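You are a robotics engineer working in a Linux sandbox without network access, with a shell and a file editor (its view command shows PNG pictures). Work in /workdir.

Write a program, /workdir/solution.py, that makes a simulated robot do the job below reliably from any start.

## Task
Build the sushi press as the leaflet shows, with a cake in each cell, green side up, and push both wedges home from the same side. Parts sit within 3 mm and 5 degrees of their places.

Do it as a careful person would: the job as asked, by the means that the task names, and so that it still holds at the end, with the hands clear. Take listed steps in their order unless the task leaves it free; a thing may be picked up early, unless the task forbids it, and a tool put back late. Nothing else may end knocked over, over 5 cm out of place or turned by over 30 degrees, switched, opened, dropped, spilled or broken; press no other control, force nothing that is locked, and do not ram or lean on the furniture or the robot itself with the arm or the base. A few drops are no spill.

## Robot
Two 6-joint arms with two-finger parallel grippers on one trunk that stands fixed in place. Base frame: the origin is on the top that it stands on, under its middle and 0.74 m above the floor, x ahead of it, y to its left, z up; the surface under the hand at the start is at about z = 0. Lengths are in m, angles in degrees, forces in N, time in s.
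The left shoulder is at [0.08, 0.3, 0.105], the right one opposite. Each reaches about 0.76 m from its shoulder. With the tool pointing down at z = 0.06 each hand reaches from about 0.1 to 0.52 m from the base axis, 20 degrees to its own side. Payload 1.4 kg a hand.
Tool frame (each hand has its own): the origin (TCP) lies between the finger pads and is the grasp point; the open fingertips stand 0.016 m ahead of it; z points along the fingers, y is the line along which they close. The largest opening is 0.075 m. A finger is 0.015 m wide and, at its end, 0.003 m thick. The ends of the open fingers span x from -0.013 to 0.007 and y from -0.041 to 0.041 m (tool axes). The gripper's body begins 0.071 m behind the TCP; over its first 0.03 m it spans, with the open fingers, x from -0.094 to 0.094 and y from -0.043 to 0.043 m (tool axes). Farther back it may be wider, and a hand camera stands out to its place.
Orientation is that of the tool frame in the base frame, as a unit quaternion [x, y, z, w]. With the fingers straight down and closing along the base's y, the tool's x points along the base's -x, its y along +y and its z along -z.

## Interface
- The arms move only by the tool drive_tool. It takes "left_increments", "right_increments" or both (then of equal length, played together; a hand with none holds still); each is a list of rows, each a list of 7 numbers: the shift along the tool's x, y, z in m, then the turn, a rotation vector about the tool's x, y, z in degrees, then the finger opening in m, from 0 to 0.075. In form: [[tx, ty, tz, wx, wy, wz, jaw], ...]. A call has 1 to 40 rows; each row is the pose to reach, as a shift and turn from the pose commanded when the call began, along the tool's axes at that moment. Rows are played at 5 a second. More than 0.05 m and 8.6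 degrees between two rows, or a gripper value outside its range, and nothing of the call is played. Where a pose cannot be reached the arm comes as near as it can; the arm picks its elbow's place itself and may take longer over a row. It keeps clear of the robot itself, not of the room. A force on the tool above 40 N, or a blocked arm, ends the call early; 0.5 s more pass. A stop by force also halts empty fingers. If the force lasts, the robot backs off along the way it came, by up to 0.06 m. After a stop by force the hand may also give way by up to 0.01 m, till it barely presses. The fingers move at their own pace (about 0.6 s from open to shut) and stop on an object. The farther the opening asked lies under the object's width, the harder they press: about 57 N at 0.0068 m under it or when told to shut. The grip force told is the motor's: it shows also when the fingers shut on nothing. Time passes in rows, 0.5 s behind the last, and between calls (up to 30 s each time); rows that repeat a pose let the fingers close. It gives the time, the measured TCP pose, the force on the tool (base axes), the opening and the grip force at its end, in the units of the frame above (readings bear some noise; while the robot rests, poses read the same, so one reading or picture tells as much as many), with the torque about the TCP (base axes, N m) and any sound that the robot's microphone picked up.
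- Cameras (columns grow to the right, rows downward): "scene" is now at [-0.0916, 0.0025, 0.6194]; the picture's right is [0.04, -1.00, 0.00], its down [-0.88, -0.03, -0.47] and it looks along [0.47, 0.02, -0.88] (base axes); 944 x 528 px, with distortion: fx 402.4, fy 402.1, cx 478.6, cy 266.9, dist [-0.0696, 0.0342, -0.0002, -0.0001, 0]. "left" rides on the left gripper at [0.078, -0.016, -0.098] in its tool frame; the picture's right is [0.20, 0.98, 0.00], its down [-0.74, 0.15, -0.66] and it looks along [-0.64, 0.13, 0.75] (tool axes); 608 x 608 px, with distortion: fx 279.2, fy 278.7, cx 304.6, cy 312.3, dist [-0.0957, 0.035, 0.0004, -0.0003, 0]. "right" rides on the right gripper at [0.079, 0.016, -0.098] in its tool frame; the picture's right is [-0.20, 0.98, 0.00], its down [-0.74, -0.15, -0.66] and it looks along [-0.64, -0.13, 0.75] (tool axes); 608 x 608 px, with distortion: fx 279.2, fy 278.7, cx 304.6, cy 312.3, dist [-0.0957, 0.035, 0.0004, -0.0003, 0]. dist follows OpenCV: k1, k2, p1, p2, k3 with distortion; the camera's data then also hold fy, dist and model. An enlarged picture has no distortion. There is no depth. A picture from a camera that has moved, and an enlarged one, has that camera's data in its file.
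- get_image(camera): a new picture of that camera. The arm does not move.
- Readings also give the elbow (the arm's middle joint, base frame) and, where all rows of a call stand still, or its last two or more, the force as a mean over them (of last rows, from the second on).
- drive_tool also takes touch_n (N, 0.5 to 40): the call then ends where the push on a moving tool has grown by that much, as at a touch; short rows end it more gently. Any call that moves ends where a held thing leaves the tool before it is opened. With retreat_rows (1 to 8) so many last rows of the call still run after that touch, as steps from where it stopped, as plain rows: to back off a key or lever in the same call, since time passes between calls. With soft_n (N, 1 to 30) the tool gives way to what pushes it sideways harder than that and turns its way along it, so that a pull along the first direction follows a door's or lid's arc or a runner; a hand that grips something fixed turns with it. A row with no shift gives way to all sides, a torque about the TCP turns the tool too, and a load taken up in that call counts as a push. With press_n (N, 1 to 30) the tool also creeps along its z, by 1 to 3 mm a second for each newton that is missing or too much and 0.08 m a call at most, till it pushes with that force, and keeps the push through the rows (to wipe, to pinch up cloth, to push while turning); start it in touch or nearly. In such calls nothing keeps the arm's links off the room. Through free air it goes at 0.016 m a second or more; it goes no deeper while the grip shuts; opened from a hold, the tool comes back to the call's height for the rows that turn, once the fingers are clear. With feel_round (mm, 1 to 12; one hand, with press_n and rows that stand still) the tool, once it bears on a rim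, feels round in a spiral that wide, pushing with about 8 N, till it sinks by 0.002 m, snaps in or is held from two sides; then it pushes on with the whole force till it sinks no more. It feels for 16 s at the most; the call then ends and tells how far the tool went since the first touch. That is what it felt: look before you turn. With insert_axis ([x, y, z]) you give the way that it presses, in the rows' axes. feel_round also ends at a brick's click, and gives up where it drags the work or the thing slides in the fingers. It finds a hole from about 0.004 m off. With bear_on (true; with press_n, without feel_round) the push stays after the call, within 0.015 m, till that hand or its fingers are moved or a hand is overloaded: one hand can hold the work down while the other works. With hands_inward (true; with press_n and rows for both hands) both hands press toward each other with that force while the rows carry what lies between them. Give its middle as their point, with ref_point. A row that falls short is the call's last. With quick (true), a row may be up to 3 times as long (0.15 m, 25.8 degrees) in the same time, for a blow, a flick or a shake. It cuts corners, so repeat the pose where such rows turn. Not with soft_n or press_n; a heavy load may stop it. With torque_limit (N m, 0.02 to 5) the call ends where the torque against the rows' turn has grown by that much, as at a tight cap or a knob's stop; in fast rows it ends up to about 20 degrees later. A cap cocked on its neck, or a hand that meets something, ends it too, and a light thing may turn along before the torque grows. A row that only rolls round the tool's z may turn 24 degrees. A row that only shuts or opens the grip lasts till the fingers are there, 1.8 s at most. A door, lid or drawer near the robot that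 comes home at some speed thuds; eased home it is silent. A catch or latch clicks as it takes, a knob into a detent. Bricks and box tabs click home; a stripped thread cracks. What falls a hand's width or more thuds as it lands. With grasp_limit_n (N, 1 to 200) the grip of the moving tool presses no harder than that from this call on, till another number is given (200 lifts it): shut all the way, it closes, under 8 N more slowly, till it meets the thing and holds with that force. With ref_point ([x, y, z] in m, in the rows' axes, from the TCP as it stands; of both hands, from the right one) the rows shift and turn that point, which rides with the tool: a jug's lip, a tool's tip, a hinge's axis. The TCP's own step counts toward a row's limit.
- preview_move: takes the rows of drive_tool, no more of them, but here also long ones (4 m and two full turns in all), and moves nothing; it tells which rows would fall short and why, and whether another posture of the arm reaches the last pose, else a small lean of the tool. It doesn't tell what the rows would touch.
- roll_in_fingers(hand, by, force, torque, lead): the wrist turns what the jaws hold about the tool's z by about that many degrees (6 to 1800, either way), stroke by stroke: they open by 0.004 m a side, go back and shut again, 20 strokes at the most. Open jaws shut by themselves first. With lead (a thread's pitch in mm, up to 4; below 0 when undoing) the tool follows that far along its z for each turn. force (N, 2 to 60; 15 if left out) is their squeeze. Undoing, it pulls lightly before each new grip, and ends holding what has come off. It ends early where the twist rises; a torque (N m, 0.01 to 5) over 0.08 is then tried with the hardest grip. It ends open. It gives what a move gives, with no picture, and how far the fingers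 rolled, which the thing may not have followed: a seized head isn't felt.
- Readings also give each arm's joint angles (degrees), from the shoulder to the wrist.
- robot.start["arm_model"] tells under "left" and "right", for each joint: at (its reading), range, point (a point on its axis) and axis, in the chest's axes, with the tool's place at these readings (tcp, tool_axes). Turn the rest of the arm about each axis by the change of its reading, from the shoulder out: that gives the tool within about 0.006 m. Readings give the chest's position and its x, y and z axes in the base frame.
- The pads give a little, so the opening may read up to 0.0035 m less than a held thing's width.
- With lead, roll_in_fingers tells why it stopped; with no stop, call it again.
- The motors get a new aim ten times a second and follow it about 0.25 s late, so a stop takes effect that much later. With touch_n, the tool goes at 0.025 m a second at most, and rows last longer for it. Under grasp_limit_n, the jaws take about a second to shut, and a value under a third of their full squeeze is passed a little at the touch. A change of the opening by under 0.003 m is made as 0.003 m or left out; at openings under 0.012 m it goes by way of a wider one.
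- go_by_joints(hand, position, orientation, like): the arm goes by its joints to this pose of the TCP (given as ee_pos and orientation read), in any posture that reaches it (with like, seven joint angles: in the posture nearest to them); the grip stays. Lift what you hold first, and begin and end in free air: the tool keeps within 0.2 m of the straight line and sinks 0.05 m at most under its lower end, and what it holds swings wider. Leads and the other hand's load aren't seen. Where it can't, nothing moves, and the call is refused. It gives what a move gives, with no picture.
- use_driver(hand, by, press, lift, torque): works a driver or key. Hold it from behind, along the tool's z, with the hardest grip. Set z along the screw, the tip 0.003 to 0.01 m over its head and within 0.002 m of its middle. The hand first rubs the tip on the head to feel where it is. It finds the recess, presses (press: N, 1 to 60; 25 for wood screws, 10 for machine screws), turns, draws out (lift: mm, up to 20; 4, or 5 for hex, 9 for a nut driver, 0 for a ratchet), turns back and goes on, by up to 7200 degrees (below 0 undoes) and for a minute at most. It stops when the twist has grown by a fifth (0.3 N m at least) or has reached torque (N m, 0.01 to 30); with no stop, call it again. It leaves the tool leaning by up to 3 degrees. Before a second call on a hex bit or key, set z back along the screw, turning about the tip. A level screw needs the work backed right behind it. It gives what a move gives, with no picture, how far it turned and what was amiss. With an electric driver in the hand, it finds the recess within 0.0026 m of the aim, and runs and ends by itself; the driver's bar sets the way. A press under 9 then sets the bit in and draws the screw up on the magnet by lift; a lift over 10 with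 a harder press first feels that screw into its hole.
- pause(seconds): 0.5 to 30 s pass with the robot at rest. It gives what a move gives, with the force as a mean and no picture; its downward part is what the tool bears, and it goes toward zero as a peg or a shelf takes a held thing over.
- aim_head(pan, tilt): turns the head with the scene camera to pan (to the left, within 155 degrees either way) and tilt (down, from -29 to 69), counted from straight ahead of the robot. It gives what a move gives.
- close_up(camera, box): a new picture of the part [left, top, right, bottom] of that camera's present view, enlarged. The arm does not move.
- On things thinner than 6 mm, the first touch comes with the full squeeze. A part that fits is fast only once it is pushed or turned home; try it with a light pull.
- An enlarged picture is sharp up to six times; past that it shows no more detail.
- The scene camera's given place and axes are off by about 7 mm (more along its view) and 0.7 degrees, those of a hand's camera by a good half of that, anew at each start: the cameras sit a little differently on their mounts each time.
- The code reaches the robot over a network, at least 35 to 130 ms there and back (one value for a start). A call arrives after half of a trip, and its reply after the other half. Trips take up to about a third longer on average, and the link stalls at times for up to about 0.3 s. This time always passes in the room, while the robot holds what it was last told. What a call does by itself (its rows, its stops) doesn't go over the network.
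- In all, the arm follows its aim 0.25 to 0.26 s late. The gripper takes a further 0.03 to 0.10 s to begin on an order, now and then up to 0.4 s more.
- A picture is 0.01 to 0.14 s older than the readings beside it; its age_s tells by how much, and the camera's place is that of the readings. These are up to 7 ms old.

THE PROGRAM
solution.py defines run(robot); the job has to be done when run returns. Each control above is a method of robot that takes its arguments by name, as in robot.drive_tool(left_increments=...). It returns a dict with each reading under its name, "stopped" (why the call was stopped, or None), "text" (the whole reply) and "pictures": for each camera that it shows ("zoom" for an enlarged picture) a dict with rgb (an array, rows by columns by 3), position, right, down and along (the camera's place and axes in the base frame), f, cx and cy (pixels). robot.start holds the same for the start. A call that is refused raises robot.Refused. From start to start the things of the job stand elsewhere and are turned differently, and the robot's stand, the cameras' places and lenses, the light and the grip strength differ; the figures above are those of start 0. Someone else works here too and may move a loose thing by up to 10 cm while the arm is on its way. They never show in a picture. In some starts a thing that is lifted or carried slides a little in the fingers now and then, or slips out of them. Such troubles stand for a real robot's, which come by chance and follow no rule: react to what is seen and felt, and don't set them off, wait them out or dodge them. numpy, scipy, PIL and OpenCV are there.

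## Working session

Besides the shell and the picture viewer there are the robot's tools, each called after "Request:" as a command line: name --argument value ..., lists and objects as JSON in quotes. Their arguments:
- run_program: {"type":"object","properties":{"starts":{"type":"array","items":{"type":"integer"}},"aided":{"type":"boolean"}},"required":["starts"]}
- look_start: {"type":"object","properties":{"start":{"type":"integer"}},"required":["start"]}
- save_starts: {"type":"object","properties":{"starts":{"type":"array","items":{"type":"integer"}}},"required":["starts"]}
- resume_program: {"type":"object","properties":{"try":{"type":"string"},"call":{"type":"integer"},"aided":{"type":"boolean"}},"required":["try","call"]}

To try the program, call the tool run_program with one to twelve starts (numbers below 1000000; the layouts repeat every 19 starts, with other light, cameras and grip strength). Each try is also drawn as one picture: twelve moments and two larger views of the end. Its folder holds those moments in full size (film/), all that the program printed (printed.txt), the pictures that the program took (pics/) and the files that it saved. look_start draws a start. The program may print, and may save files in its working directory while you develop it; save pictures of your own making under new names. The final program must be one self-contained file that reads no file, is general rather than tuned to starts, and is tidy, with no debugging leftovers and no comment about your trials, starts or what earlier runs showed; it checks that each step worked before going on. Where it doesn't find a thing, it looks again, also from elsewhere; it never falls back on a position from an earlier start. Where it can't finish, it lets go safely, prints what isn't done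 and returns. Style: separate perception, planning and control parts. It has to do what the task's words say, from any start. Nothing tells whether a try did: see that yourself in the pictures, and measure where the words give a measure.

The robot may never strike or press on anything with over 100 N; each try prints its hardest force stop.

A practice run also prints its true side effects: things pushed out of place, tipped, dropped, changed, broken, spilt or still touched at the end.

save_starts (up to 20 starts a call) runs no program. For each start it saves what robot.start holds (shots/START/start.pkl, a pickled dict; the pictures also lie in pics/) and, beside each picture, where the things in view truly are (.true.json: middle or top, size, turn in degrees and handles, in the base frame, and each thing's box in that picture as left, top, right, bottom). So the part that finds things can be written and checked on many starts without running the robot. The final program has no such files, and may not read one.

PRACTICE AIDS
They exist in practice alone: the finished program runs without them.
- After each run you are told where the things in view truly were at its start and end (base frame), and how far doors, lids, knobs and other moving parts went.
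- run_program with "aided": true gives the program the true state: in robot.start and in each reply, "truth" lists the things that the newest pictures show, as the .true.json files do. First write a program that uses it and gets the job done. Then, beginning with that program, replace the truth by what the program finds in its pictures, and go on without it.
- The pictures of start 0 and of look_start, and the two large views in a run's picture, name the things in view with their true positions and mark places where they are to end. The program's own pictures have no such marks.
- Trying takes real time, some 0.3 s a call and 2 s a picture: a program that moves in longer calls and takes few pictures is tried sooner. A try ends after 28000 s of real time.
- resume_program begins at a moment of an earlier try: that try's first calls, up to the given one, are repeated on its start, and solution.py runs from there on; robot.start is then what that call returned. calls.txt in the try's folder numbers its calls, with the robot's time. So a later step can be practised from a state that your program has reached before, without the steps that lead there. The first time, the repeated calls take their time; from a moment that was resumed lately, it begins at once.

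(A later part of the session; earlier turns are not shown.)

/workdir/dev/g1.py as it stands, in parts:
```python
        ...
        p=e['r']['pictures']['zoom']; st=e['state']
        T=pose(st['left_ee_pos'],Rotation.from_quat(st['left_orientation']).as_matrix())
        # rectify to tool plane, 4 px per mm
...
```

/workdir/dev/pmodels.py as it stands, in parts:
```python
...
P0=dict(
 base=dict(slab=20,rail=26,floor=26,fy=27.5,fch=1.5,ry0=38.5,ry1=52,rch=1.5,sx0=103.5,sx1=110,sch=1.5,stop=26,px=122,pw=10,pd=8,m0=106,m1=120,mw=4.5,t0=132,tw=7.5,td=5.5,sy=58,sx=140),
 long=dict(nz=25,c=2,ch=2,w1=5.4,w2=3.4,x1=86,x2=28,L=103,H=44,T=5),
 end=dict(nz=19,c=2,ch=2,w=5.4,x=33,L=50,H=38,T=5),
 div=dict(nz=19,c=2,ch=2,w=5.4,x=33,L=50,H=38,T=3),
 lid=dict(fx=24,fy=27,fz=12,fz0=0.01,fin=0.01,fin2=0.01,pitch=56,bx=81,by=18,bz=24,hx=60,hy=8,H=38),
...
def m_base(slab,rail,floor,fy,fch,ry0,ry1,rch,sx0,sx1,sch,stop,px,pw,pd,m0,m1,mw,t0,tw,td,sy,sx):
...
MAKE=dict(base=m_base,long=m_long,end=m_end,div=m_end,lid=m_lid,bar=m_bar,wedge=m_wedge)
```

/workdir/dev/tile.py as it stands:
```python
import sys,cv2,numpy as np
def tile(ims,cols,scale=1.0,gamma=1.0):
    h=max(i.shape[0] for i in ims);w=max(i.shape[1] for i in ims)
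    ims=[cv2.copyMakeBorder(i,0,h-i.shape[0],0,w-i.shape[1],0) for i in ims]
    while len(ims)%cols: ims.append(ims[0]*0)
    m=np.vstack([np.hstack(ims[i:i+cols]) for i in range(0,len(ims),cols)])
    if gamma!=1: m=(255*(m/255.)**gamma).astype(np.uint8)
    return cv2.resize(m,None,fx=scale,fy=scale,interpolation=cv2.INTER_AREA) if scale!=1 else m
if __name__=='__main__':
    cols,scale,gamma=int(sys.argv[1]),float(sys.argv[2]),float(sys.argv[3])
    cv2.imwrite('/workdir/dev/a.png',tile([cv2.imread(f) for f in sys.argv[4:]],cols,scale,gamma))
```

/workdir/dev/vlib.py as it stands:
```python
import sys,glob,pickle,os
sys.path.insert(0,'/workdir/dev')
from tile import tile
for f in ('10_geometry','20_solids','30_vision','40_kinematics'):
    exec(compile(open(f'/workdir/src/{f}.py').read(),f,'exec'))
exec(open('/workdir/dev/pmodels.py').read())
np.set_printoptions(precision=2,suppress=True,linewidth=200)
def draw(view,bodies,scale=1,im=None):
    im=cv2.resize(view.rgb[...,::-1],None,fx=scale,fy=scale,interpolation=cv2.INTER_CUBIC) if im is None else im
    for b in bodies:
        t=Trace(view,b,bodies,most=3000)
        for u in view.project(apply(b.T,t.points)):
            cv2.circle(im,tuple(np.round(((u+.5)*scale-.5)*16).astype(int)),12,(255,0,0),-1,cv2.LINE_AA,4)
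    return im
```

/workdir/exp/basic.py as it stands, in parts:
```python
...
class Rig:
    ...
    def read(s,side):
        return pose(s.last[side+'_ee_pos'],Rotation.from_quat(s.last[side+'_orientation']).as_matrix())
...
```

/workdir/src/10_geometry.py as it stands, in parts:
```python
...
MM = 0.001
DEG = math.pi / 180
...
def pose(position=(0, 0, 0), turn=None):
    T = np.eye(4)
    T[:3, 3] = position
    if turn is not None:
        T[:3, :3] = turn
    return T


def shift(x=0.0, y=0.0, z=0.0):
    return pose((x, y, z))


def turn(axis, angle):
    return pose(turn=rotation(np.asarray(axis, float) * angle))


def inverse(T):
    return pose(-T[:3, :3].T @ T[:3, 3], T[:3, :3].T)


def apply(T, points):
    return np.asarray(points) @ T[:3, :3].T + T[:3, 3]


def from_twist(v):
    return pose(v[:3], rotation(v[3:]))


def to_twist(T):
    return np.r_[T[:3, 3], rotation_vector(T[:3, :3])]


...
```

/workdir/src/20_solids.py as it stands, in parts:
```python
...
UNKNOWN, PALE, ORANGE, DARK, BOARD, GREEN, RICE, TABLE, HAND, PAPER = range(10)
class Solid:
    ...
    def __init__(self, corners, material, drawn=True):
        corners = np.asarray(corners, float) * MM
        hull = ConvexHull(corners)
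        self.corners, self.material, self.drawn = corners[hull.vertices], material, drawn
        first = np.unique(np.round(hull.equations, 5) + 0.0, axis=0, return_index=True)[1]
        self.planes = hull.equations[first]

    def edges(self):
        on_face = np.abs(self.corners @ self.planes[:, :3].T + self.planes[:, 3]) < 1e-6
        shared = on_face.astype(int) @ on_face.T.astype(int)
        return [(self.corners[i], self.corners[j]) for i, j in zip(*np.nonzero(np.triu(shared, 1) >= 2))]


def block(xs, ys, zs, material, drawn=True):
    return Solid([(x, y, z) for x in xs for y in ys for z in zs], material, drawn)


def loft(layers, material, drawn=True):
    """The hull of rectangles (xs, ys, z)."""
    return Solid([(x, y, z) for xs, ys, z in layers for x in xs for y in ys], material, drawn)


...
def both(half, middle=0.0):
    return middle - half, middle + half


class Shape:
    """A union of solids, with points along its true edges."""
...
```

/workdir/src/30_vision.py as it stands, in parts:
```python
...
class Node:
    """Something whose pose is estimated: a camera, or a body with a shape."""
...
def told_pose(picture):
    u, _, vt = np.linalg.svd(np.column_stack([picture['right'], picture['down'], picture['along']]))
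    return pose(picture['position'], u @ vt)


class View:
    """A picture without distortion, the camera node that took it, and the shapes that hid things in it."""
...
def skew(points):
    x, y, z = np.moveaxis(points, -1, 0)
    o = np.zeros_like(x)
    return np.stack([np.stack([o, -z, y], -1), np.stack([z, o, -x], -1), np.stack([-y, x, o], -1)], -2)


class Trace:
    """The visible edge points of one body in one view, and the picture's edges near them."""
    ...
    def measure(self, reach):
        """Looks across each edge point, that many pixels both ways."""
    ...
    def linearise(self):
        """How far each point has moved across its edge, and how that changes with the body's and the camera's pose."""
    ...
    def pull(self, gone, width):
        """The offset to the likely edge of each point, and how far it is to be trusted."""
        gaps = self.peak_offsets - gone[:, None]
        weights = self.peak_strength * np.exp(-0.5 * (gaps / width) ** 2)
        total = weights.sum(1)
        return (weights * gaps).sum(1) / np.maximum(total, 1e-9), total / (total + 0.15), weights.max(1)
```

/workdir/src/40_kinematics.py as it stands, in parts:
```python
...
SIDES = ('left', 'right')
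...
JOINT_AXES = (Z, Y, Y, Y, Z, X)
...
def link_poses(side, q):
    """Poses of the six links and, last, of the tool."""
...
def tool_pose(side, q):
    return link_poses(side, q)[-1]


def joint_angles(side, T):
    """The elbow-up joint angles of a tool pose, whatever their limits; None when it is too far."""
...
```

View /workdir/dev/a.png

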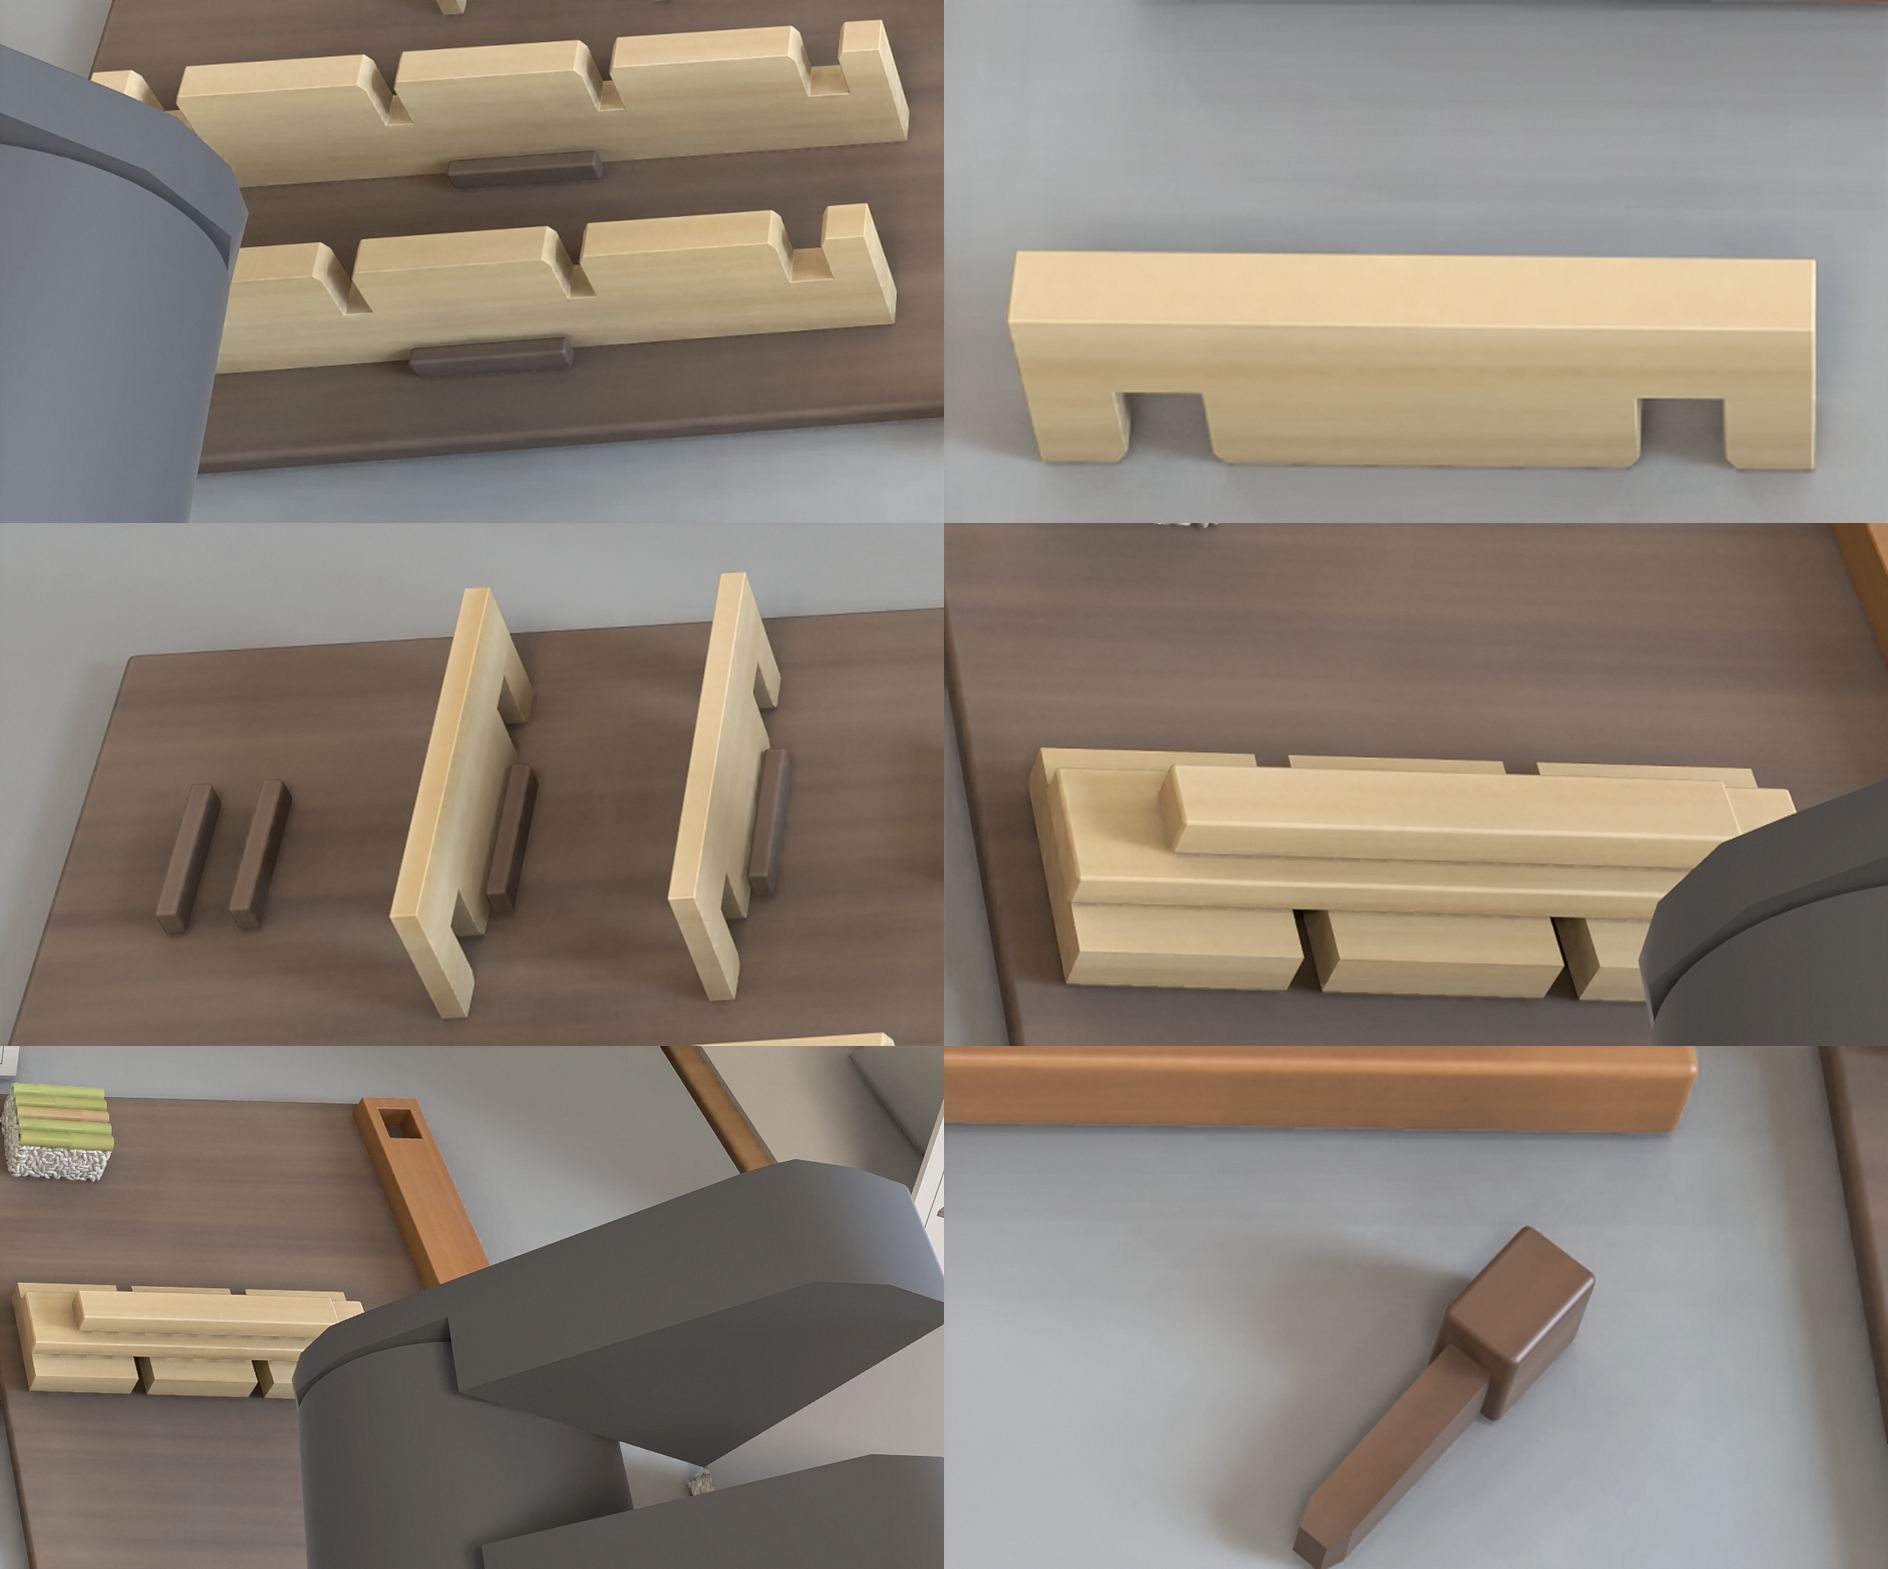

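```bash
cd /workdir; cat >> src/30_vision.py <<'E'

def spread(shifts, turns, about=None):
    """The covariance of a pose from deviations (mm, degrees) along and round the axes of a frame given in its own."""
    C = np.diag(np.r_[np.broadcast_to(shifts, 3) * MM, np.broadcast_to(turns, 3) * DEG] ** 2)
    return C if about is None else adjoint(about) @ C @ adjoint(about).T


def adjoint(T):
    A = np.kron(np.eye(2), T[:3, :3])
    A[:3, 3:] = skew(T[:3, 3]) @ T[:3, :3]
    return A


class Prior:
    """What is known of a node's pose beforehand: in the world, or in the frame of an anchor node."""

    def __init__(self, node, covariance, anchor=None):
        self.node, self.anchor, self.covariance = node, anchor, covariance
        self.mean = node.T.copy() if anchor is None else inverse(anchor.T) @ node.T
        self.weight = np.linalg.inv(covariance)

    def error(self):
        return to_twist(inverse(self.mean if self.anchor is None else self.anchor.T @ self.mean) @ self.node.T)

    def cost(self):
        return float(self.error() @ self.weight @ self.error())


def noise(trace):
    """The deviation of one edge point in pixels, widened because neighbours err alike."""
    depth = np.linalg.norm(trace.view.camera.T[:3, 3] - trace.body.T[:3, 3])
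    return 1.5 + 0.5 * MM * trace.view.focal[0] / max(depth, 0.1)


def adjust(traces, priors, widths):
    """Moves the nodes that have a prior till the edges fit; gives each node's covariance."""
    nodes = list(dict.fromkeys(p.node for p in priors))
    slot = {node: slice(6 * i, 6 * i + 6) for i, node in enumerate(nodes)}
    for width in widths:
        A, b = np.zeros((6 * len(nodes),) * 2), np.zeros(6 * len(nodes))
        for trace in traces:
            gone, by_body, by_camera = trace.linearise()
            gap, trust, _ = trace.pull(gone, width)
            J = np.zeros((len(gap), len(b)))
            for node, part in ((trace.body, by_body), (trace.view.camera, by_camera)):
                if node in slot:
                    J[:, slot[node]] = part
            weighted = J.T * trust / (noise(trace) ** 2 + width ** 2)
            A += weighted @ J
            b += weighted @ gap
        for prior in priors:
            J = np.zeros((6, len(b)))
            J[:, slot[prior.node]] = np.eye(6)
            if prior.anchor in slot:
                J[:, slot[prior.anchor]] = -adjoint(inverse(prior.mean))
            A += J.T @ prior.weight @ J
            b -= J.T @ prior.weight @ prior.error()
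        step = np.linalg.solve(A, b)
        for node in nodes:
            node.T = node.T @ from_twist(step[slot[node]])
    C = np.linalg.inv(A)
    return {node: C[slot[node], slot[node]] for node in nodes}


def trace_all(pairs, bodies, reach, most=700):
    traces = [t for t in (Trace(view, body, bodies, most) for view, body in pairs) if len(t.index) >= 6]
    for trace in traces:
        trace.measure(reach)
    return traces


def agreement(traces, width=1.2):
    """The share of the edge points that lie on an edge of the picture, and their number."""
    hits = [trace.pull(trace.linearise()[0], width)[2] for trace in traces]
    return (float(np.concatenate(hits).mean()), sum(map(len, hits))) if hits else (0.0, 0)


def refine(pairs, bodies, priors, reach=6):
    """Fits from a good start. Pairs are (view, body); bodies are all that may hide others."""
    traces = trace_all(pairs, bodies, reach)
    covariances = adjust(traces, priors, [reach / 2, reach / 3, 1.5, 1.5, 1.2, 1.2, 1.0, 1.0])
    return traces, covariances


def proposals(pairs, bodies, prior, count, carried=()):
    """The likeliest distinct poses of one node within its prior. Carried nodes move along with it."""
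    node, root = prior.node, np.linalg.cholesky(prior.covariance)
    traces = [t for t in (Trace(view, body, bodies, 250) for view, body in pairs if body not in carried) if len(t.index) >= 6]
    if not traces:
        return [node.T]
    slopes = []
    for trace in traces:
        trace.measure(1)
        slopes.append(trace.linearise()[1 if trace.body is node else 2] @ root)
    J = np.vstack(slopes)
    reach = int(np.clip(2.8 * np.percentile(np.linalg.norm(J, axis=1), 80), 6, 90))
    for trace in traces:
        trace.measure(reach)
    strength = np.vstack([t.strength for t in traces])
    padded, rows = np.pad(strength, ((0, 0), (1, 1))), np.arange(len(J))
    rng = np.random.default_rng(0)
    draws = rng.normal(size=(2500, 6)) * rng.uniform(0.3, 1.4, (2500, 1))
    width = max(reach / 12, 1.5)
    while True:
        field = ndimage.grey_dilation(padded, structure=-0.35 * (np.arange(-int(2 * width), int(2 * width) + 1)[None] / width) ** 2)
        field = np.maximum(field, 0).astype(np.float32)
        columns = np.clip(np.rint(draws @ J.T).astype(int) + reach + 1, 0, 2 * reach + 2)
        score = field[rows, columns].mean(1) - 0.003 * (draws ** 2).sum(1)
        kept = []
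        for i in np.argsort(-score)[:400]:
            if all(np.abs(J[::7] @ (draws[i] - k)).mean() > max(0.6 * width, 1.5) for k in kept):
                kept.append(draws[i])
            if len(kept) == 16:
                break
        if width <= 1.5:
            return [node.T @ from_twist(root @ k) for k in kept[:count]]
        jitter = np.linalg.cholesky(np.linalg.inv(J.T @ J / len(J) / (0.5 * width) ** 2 + 6 * np.eye(6)))
        draws = np.repeat(kept, 80, 0)
        draws += rng.normal(size=draws.shape) @ jitter.T * rng.uniform(0, 1.3, (len(draws), 1))
        width = max(width / 1.7, 1.5)


def locate(pairs, bodies, prior, count=3):
    """Finds one node within its prior; gives the agreement, the number of edge points and the covariance."""
    node, results = prior.node, []
    for T in proposals(pairs, bodies, prior, count):
        node.T = T
        refine(pairs, bodies, [prior], 7)
        traces, covariances = refine(pairs, bodies, [prior], 4)
        share, number = agreement(traces)
        results.append((share - 0.002 * prior.cost(), share, number, covariances[node], node.T))
    _, share, number, covariance, node.T = max(results, key=lambda r: r[0])
    return share, number, covariance

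E
cat > dev/f1.py <<'E'
exec(open('/workdir/dev/vlib.py').read())
L=pickle.load(open('runs/006_start6/log.pkl','rb'))
pics=[e for e in L if e['kind']=='pic']
t=time.time();sh=Shape(m_base(**P0['base']));print(time.time()-t,len(sh.points))
base=Node(shift(.375,-.04,0)@turn(Z,-90*DEG),sh)
P=lambda e:list(e['r']['pictures'].values())[0]
cam=Node(told_pose(P(pics[0])))
vs=[View(P(e),cam) for e in pics if e['tag'].startswith(('base','post'))]
t=time.time();print(locate([(vs[0],base)],[base],Prior(cam,spread(8,1)))[:2],time.time()-t)
print(to_twist(inverse(told_pose(P(pics[0])))@cam.T)/np.r_[[MM]*3,[DEG]*3])
cv2.imwrite('dev/a.png',tile([draw(v,[base]) for v in vs[:4]],2))
E
python3 dev/f1.py
```

```text
2.079159736633301 3880
(0.724970301899943, 652) 0.4021284580230713
[ 0.34 -6.02 15.77  0.12 -0.15 -0.83]
```

View /workdir/dev/a.png

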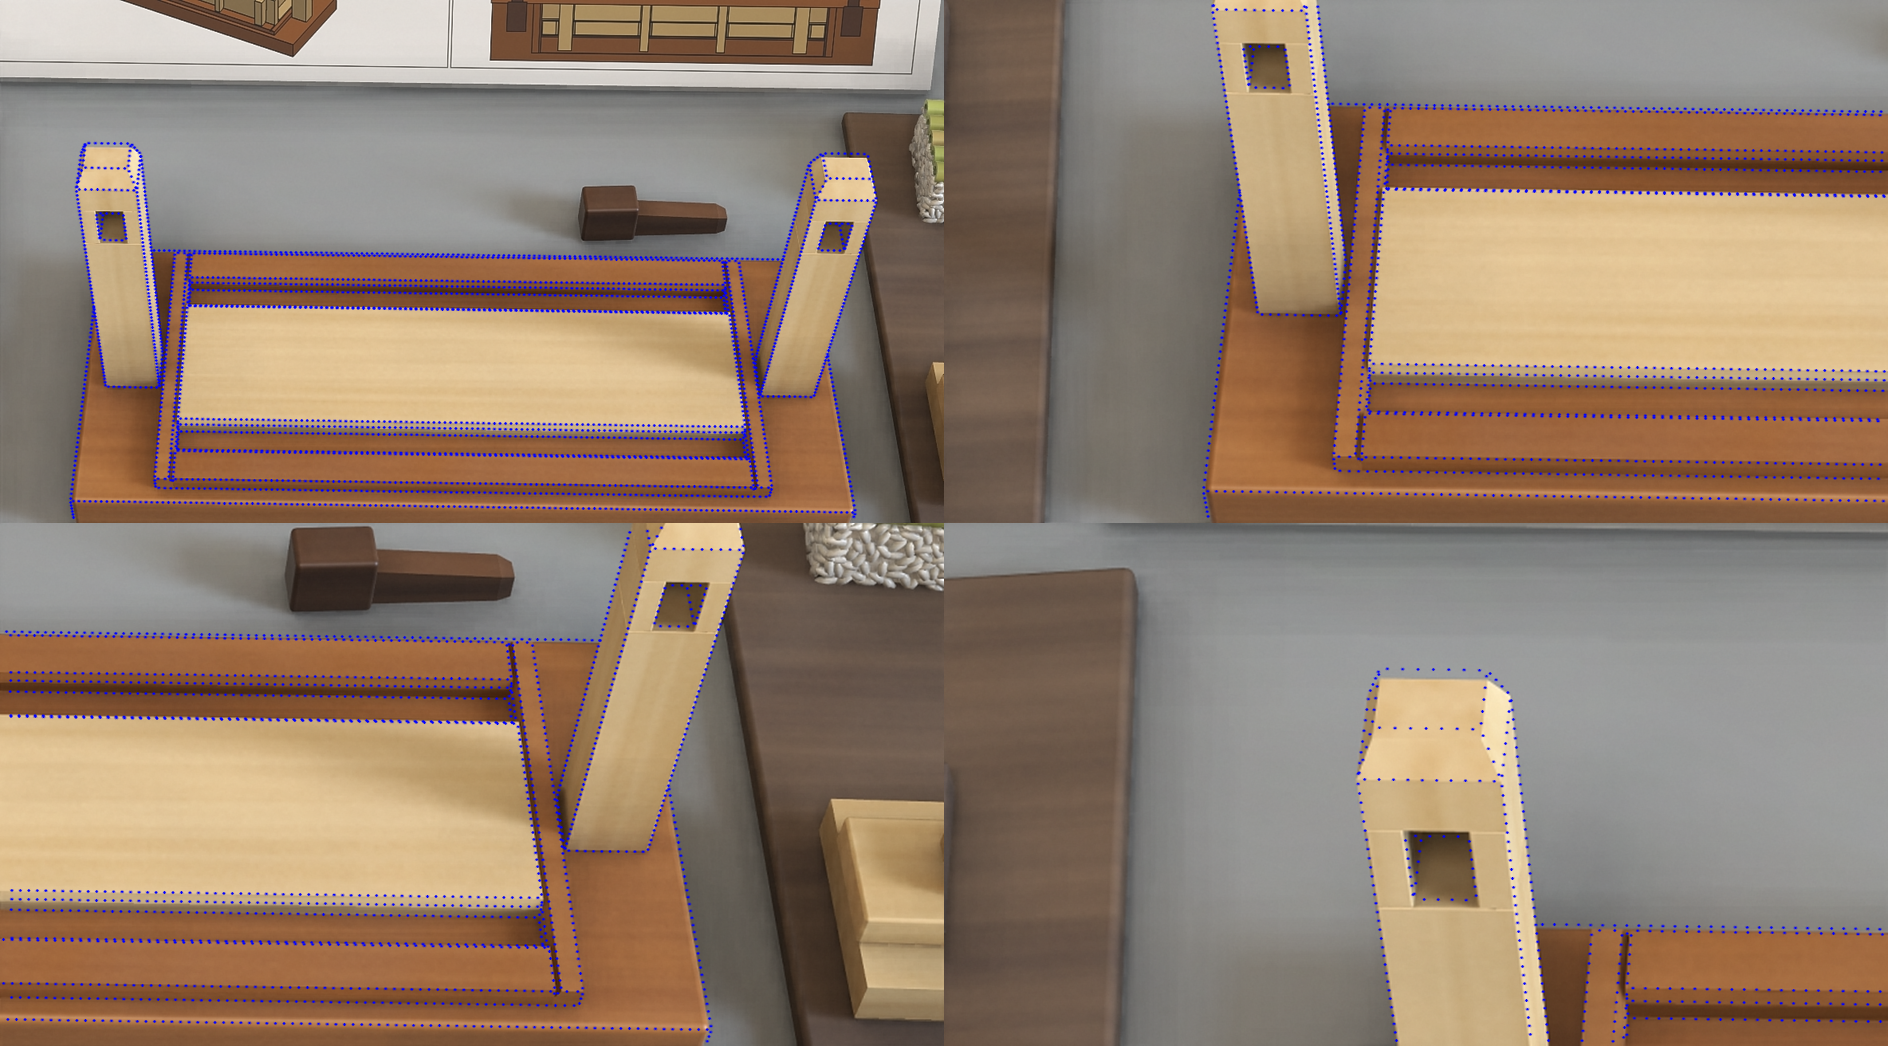

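```bash
cd /workdir; sed -i 's/        hull = ConvexHull(corners)/        hull = ConvexHull(corners)\n        self.raw = corners/' src/20_solids.py; cat >> dev/vlib.py <<'E'
def finger(s,h):
    y=lambda t:(s*h,s*(h+t))
    return [loft([((-4,7),y(3),16),((-18,7),y(7),0),((-39,7),y(14),-20)],HAND),
            loft([((-39,7),y(14),-20),((-60,7),y(21),-35)],HAND),
            loft([((-60,7),y(21),-35),((-97,7),y(28),-49),((-97,7),y(28),-70)],HAND)]
def hand_shape(jaw):
    return Shape(finger(1,jaw*500)+finger(-1,jaw*500)+[block((-97,7),both(46),(-87,-62),HAND),block((-73,-15),both(29),(-190,-87),HAND)],0)
def P(e): return list(e['r']['pictures'].values())[0]
def readpose(st,side): return pose(st[side+'_ee_pos'],Rotation.from_quat(st[side+'_orientation']).as_matrix())
def tw(T): return to_twist(T)/np.r_[[MM]*3,[DEG]*3]
def param_jac(name,par,sh,free):
    # d(points)/d(param), per mm
    idx=np.zeros((len(sh.points),3),int);tt=np.zeros(len(sh.points));done=np.zeros(len(sh.points),bool)
    for k,s in enumerate(sh.solids):
        for a,b in s.edges():
            i=np.abs(s.raw-a).sum(1).argmin();j=np.abs(s.raw-b).sum(1).argmin()
            t=(sh.points-a)@(b-a)/((b-a)@(b-a)); d=np.linalg.norm(a+t[:,None]*(b-a)-sh.points,axis=1)
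            m=(d<1e-7)&(t>0)&(t<1)&~done
            idx[m]=(k,i,j);tt[m]=t[m];done|=m
    def pts(p):
        S=MAKE[name](**p); A=np.array([S[k].raw[i] for k,i,j in idx]);B=np.array([S[k].raw[j] for k,i,j in idx]); return A+tt[:,None]*(B-A)
    return np.stack([(pts({**par,f:par[f]+.01})-sh.points)/.01 for f in free],-1)
def fit_params(name,par,free,pairs,others,priors,reaches=(8,6,4,4),sig=3):
    par=dict(par)
    for reach in reaches:
        sh=Shape(MAKE[name](**par)); D=param_jac(name,par,sh,free)
        bs=list({b for v,b in pairs if getattr(b,'name',None)==name})
        for b in bs: b.shape=sh
        traces=trace_all(pairs,bs+others,reach,1500)
        nodes=list(dict.fromkeys(p.node for p in priors)); n=len(free)
        slot={nd:slice(n+6*i,n+6*i+6) for i,nd in enumerate(nodes)}; dp=np.zeros(n)
        for width in (reach/2,reach/3,1.5,1.2,1.2):
            N=n+6*len(nodes);A=np.zeros((N,N));b=np.zeros(N)
            for t in traces:
                if t.body in bs: t.points=sh.points[t.index]+D[t.index]@dp
                gone,jb,jc=t.linearise(); gap,trust,_=t.pull(gone,width)
                J=np.zeros((len(gap),N))
                if t.body in bs: J[:,:n]=np.einsum('ni,nik->nk',jb[:,:3],D[t.index])
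                if t.body in slot:J[:,slot[t.body]]=jb
                if t.view.camera in slot:J[:,slot[t.view.camera]]=jc
                W=J.T*trust/(1+width**2);A+=W@J;b+=W@gap
            for p in priors:
                s=slot[p.node];A[s,s]+=p.weight;b[s]-=p.weight@p.error()
            A[:n,:n]+=np.eye(n)/sig**2; b[:n]-=dp/sig**2
            st=np.linalg.solve(A,b);dp+=st[:n]
            for nd in nodes: nd.T=nd.T@from_twist(st[slot[nd]])
        for f,d in zip(free,dp): par[f]+=d
        sd=np.sqrt(np.diag(np.linalg.inv(A)))[:n]
        print(reach,'%.3f'%agreement(traces)[0],' '.join(f'{f}={par[f]:.2f}({s:.2f})' for f,s in zip(free,sd)))
    sh=Shape(MAKE[name](**par))
    for b in bs: b.shape=sh
    return par
E
cat > dev/f2.py <<'E'
exec(open('/workdir/dev/vlib.py').read())
L=pickle.load(open('runs/006_start6/log.pkl','rb'))
pics=[e for e in L if e['kind']=='pic']
par={**P0['base'],'slab':22,'rail':28,'floor':28,'stop':28,'m0':106.5,'m1':123,'t0':134,'mw':4.6}
base=Node(shift(.375,-.04,0)@turn(Z,-90*DEG),Shape(m_base(**par)));base.name='base'
cam=Node(told_pose(P(pics[0])))
vs=[View(P(e),cam) for e in pics if e['tag'].startswith(('base','post'))]
priors=[Prior(cam,spread(8,1))]
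print(locate([(vs[0],base)],[base],priors[0])[:2])
hs=hand_shape(.075); res=[]
for e in pics:
    if e['tag']!='cal': continue
    c=Node(told_pose(P(e))); T=readpose(e['state'],e['cam'])
    scr=Node(T,hs); v=View(P(e),c,[scr]); pr=Prior(c,spread(8,2.5)); told=c.T.copy()
    t=time.time(); a=locate([(v,base)],[base],pr)
    scr.T=c.T@inverse(told)@T
    print(e['cam'],'%.2f %d %.1fs'%(a[0],a[1],time.time()-t),tw(inverse(T)@scr.T))
    if a[0]>.55: vs.append(v);priors.append(pr);res.append((e,c,told))
free=[k for k in par if k not in('px',)]
par=fit_params('base',par,free,[(v,base) for v in vs],[],priors,(5,4,4,3))
pickle.dump([(e['cam'],e['state'],told,c.T) for e,c,told in res],open('dev/cal6.pkl','wb'))
print(tw(inverse(told_pose(P(pics[0])))@cam.T))
cv2.imwrite('dev/a.png',tile([draw(v,[base]) for v in (vs[1],vs[3])]+[draw(v,[base],1.55)[:523] for v in vs[8:10]],2))
E
python3 dev/f2.py
```

```text
(0.7458536429546169, 653)
left 0.78 694 0.2s [-0.72  7.88 -0.29 -1.25 -0.15  0.26]
left 0.74 657 0.1s [ 6.97  2.62 -0.6   1.18  2.07  1.16]
left 0.74 654 0.2s [ 4.59  9.29  1.4  -1.33  0.82  1.46]
left 0.74 620 0.3s [ 0.8   6.92  1.44 -1.7  -0.5   1.07]
left 0.75 640 0.3s [2.69 1.18 2.73 2.47 0.78 1.75]
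left 0.72 554 0.2s [ 4.69  5.92 -2.6  -0.73  1.78  1.27]
left 0.76 818 0.3s [4.78 4.24 1.04 2.2  1.27 1.47]
left 0.77 669 0.3s [ 3.36  6.75 -0.13 -1.42  1.44  0.89]
left 0.79 646 0.3s [ 6.24  6.87  1.65 -0.57  2.01  1.19]
left 0.74 649 0.3s [ 0.78  7.72  2.24 -1.03 -1.06  1.35]
left 0.73 646 0.2s [ 3.81  4.4  -0.88  1.89  1.25  1.02]
left 0.72 666 0.2s [ 5.51  1.07 -0.15  1.59  1.26  1.23]
left 0.76 602 0.2s [ 2.11  8.97  1.96 -1.6   0.95  0.52]
left 0.75 580 0.2s [ 6.31  4.71 -0.73  0.48  2.07  1.33]
left 0.74 653 0.2s [4.93 0.94 0.26 1.79 1.6  1.46]
left 0.72 572 0.2s [ 6.47  5.08 -0.7   0.81  1.99  0.26]
left 0.78 661 0.2s [ 5.64  9.31  1.37 -1.17  1.6   1.04]
left 0.77 649 0.2s [-0.8   8.57  2.66 -0.97 -1.34  1.4 ]
left 0.77 657 0.2s [-2.27  6.5   1.69 -0.84 -1.17  0.63]
left 0.78 698 0.2s [ 2.88  7.81 -0.33 -1.26  1.18  0.16]
left 0.74 993 0.2s [ 5.43  4.35 -0.85  1.34  1.71  1.01]
left 0.74 638 0.2s [ 0.41  6.87  2.87 -1.48 -0.93  1.38]
right 0.71 907 0.2s [13.6  13.01 -9.87 -2.39 -1.13 -0.12]
right 0.68 529 0.2s [ 6.66 11.09 -3.88  0.24 -2.26 -1.  ]
right 0.73 629 0.1s [  2.08  -0.21 -14.85   1.69   2.41   1.15]
right 0.70 1028 0.2s [ 0.99  6.34 -9.97  2.62  0.92 -0.78]
right 0.69 566 0.2s [ 8.71  5.06 -8.05 -3.15 -0.51 -1.12]
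right 0.72 601 0.2s [  6.62  13.07 -11.03  -1.28  -2.69   0.  ]
right 0.73 531 0.3s [ -0.06   0.57 -13.61   2.19   0.91   0.76]
right 0.71 656 0.2s [ 14.12   9.18 -11.27  -3.16  -0.39   0.14]
right 0.73 697 0.2s [ 8.31  5.84 -4.61  0.26 -2.65 -1.37]
right 0.67 637 0.3s [ 10.52   8.66 -12.94  -3.13  -0.54  -0.2 ]
right 0.69 948 0.2s [ 13.89   8.14 -13.49  -3.13  -0.01   0.45]
right 0.74 656 0.2s [ 10.09  15.85 -11.94  -1.71  -2.27   1.03]
right 0.69 862 0.2s [ -2.13   5.89 -11.36   2.18  -0.21   0.29]
right 0.69 596 0.3s [ 14.22  10.68 -10.58  -2.83  -1.4    0.17]
right 0.66 610 0.2s [ 2.7   9.48 -8.73  2.45 -0.7  -1.04]
right 0.67 696 0.2s [ 5.74 10.97 -9.42  1.01 -2.27 -0.84]
right 0.71 609 0.2s [  5.82  17.21 -12.24  -0.82  -2.62   1.04]
right 0.66 654 0.2s [  2.66  12.71 -10.37   0.61  -2.71  -0.17]
right 0.72 608 0.2s [ 8.11  4.71 -6.75 -2.53 -0.7  -1.33]
right 0.69 626 0.2s [  8.43  15.57 -11.32  -1.68  -2.16   0.35]
right 0.70 668 0.2s [  9.81  12.7  -10.71  -2.47  -1.79   0.55]
right 0.69 574 0.1s [ 9.73  9.49 -4.93 -1.12 -2.28 -1.11]
5 0.759 slab=20.90(0.06) rail=27.31(0.06) floor=26.34(0.06) fy=27.30(0.02) fch=0.28(0.02) ry0=39.31(0.02) ry1=51.88(0.02) rch=0.31(0.02) sx0=104.02(0.02) sx1=110.13(0.03) sch=0.76(0.03) stop=27.03(0.07) pw=9.90(0.01) pd=8.01(0.02) m0=105.81(0.10) m1=122.55(0.11) mw=4.65(0.03) t0=133.45(0.07) tw=7.57(0.04) td=5.35(0.05) sy=57.27(0.02) sx=139.55(0.03)
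4 0.760 slab=20.69(0.06) rail=27.18(0.05) floor=26.73(0.11) fy=27.37(0.02) fch=1.40(0.11) ry0=39.51(0.02) ry1=51.87(0.02) rch=0.08(0.02) sx0=104.03(0.02) sx1=110.13(0.03) sch=0.67(0.03) stop=27.08(0.07) pw=9.89(0.01) pd=8.02(0.02) m0=105.82(0.10) m1=122.57(0.11) mw=4.65(0.03) t0=133.49(0.07) tw=7.56(0.03) td=5.34(0.05) sy=57.30(0.02) sx=139.59(0.03)
4 0.751 slab=20.75(0.06) rail=27.43(0.06) floor=26.31(0.06) fy=27.25(0.02) fch=0.26(0.02) ry0=39.54(0.02) ry1=51.86(0.02) rch=0.32(0.04) sx0=104.02(0.02) sx1=110.13(0.03) sch=0.70(0.03) stop=27.03(0.07) pw=9.90(0.01) pd=8.01(0.02) m0=105.78(0.10) m1=122.52(0.11) mw=4.65(0.03) t0=133.44(0.07) tw=7.56(0.03) td=5.32(0.05) sy=57.30(0.02) sx=139.56(0.03)
3 0.756 slab=20.08(0.05) rail=27.07(0.05) floor=26.39(0.10) fy=26.92(0.02) fch=0.26(0.10) ry0=39.52(0.02) ry1=51.82(0.02) rch=0.35(0.04) sx0=104.05(0.02) sx1=110.14(0.02) sch=0.60(0.02) stop=26.76(0.06) pw=9.90(0.01) pd=8.01(0.02) m0=105.53(0.09) m1=122.25(0.10) mw=4.64(0.03) t0=133.20(0.07) tw=7.54(0.03) td=5.26(0.05) sy=57.50(0.02) sx=139.64(0.03)
[ 1.06 -9.69 15.17 -0.13 -0.21 -0.84]
```

```bash
cd /workdir; cat > dev/f3.py <<'E'
exec(open('/workdir/dev/vlib.py').read())
from scipy.optimize import least_squares
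D=pickle.load(open('dev/cal6.pkl','rb'))
def grav(side,q):
    Ls=link_poses(side,q)
    coms=[(1,[0,0,.13],1.0),(2,[.125,0,.05],0.9),(3,[.05,0,.03],.4),(4,[.03,0,0],.35),(5,[.09,0,-.015],.75)]
    tau=np.zeros(6)
    for k,c,m in coms:
        p=apply(Ls[k],c)
        for j in range(k+1):
            tau[j]+=np.cross(p-Ls[j][:3,3],[0,0,-9.81*m])@(Ls[j][:3,:3]@JOINT_AXES[j])
    return tau
for side in SIDES:
    d=[x for x in D if x[0]==side]
    Tr=[readpose(x[1],side) for x in d]
    q=np.array([joint_angles(side,T) for T in Tr])
    M=[inverse(T)@x[2] for T,x in zip(Tr,d)]
    print('mount scatter',np.std([tw(inverse(M[0])@m) for m in M],0))
    M0=M[0]@from_twist(np.mean([to_twist(inverse(M[0])@m) for m in M],0))
    q=np.array([joint_angles(side,x[2]@inverse(M0)) for x in d])
    G=np.array([grav(side,a) for a in q]); dq=np.sign(np.diff(q,axis=0,prepend=q[:1]*0))
    def res(p,use):
        out=[]
        for i,x in enumerate(d):
            e=p[:6]*DEG+use[0]*p[12:18]*G[i]*DEG+use[1]*p[18:24]*dq[i]*DEG+use[2]*p[30:36]*np.tanh(G[i]/.05)*DEG+use[4]*p[36:42]*q[i]*DEG
            T=from_twist(use[3]*p[24:30]*np.r_[[MM]*3,[DEG]*3])@tool_pose(side,q[i]+e)
            C=x[3]@inverse(M0@from_twist(p[6:12]*np.r_[[MM]*3,[DEG]*3]))
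            out.append(tw(inverse(T)@C)*[1,1,1,4,4,4])
        return np.r_[np.ravel(out),p*.03*np.r_[[3]*6,[2]*3,[20]*3,[3]*12,[3]*3,[20]*3,[10]*12]]
    for use in ((0,0,0,0,0),(1,0,0,0,0),(1,1,0,0,0),(1,0,1,0,0),(1,0,0,1,0),(1,1,1,1,0),(1,1,1,1,1)):
        r=least_squares(res,np.zeros(42),args=(use,)); e=r.fun[:-42].reshape(-1,6)/[1,1,1,4,4,4]
        print(side,use,'rms',e.std(0)); 
        if use in((1,0,0,1,0),(1,1,1,1,0)): print('   ',*r.x.reshape(-1,6),sep='\n    ')
    print(G.mean(0),G.std(0))
E
python3 dev/f3.py
```

```text
mount scatter [0.33 0.25 0.22 0.05 0.05 0.06]
left (0, 0, 0, 0, 0) rms [0.84 1.01 1.07 0.16 0.15 0.16]
left (1, 0, 0, 0, 0) rms [0.72 0.79 0.96 0.17 0.14 0.15]
left (1, 1, 0, 0, 0) rms [0.62 0.61 0.84 0.15 0.13 0.14]
left (1, 0, 1, 0, 0) rms [0.68 0.79 0.98 0.16 0.14 0.15]
left (1, 0, 0, 1, 0) rms [0.6  0.53 0.42 0.09 0.08 0.11]
   
    [ 0.39  0.28 -0.72  0.97  0.43  0.66]
    [ 4.93  0.53 -2.56  0.33 -0.15 -0.23]
    [ 0.    0.05  0.17  0.23  0.55 -0.12]
    [-0.  0.  0. -0. -0.  0.]
    [ 3.88  0.81 -3.21  0.38 -0.84 -0.42]
    [0. 0. 0. 0. 0. 0.]
    [0. 0. 0. 0. 0. 0.]
left (1, 1, 1, 1, 0) rms [0.42 0.34 0.37 0.07 0.08 0.08]
   
    [ 0.4   0.53 -0.67  0.87  0.42  0.7 ]
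    [ 4.9   1.1  -3.08  0.32 -0.14 -0.24]
    [-0.    0.03  0.16  0.17  0.29  1.2 ]
    [-0.11 -0.    0.    0.   -0.   -0.03]
    [ 3.75  0.8  -3.3   0.31 -0.91 -0.41]
    [ 0.    0.05 -0.06  0.08  0.11 -0.17]
    [0. 0. 0. 0. 0. 0.]
left (1, 1, 1, 1, 1) rms [0.42 0.32 0.35 0.07 0.07 0.06]
[ 0.    6.24  5.45  0.82 -0.02  0.  ] [0.   1.83 0.37 0.27 0.21 0.05]
mount scatter [0.33 0.25 0.21 0.05 0.05 0.04]
right (0, 0, 0, 0, 0) rms [1.33 2.15 2.18 0.46 0.36 0.19]
right (1, 0, 0, 0, 0) rms [1.28 1.66 1.09 0.44 0.26 0.18]
right (1, 1, 0, 0, 0) rms [1.28 1.66 1.03 0.43 0.26 0.18]
right (1, 0, 1, 0, 0) rms [1.3  1.72 1.1  0.41 0.23 0.18]
right (1, 0, 0, 1, 0) rms [0.76 0.57 0.45 0.18 0.21 0.15]
   
    [ 1.1  -1.17 -2.8  -0.84 -1.47  0.43]
    [  5.45   1.58 -12.77   0.15   0.19   0.06]
    [-0.    0.04  0.22 -0.29 -0.16 -1.1 ]
    [ 0. -0.  0.  0.  0. -0.]
    [ -6.79   2.71 -12.17  -0.64   0.79  -0.69]
    [0. 0. 0. 0. 0. 0.]
    [0. 0. 0. 0. 0. 0.]
right (1, 1, 1, 1, 0) rms [0.69 0.58 0.44 0.17 0.21 0.15]
   
    [ 1.1  -1.01 -2.27 -0.78 -1.43  0.49]
    [  5.36   1.49 -12.67   0.14   0.19   0.04]
    [ 0.    0.04  0.16 -0.26 -0.55  0.  ]
    [-0.02  0.02  0.02 -0.02  0.02 -0.06]
    [ -6.45   2.44 -12.22  -0.63   0.69  -0.66]
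    [-0.   -0.09 -0.2  -0.07  0.16 -0.09]
    [0. 0. 0. 0. 0. 0.]
right (1, 1, 1, 1, 1) rms [0.7  0.56 0.44 0.14 0.18 0.13]
[ 0.    5.48  5.47  0.77 -0.07 -0.02] [0.   1.78 0.31 0.28 0.23 0.04]
```

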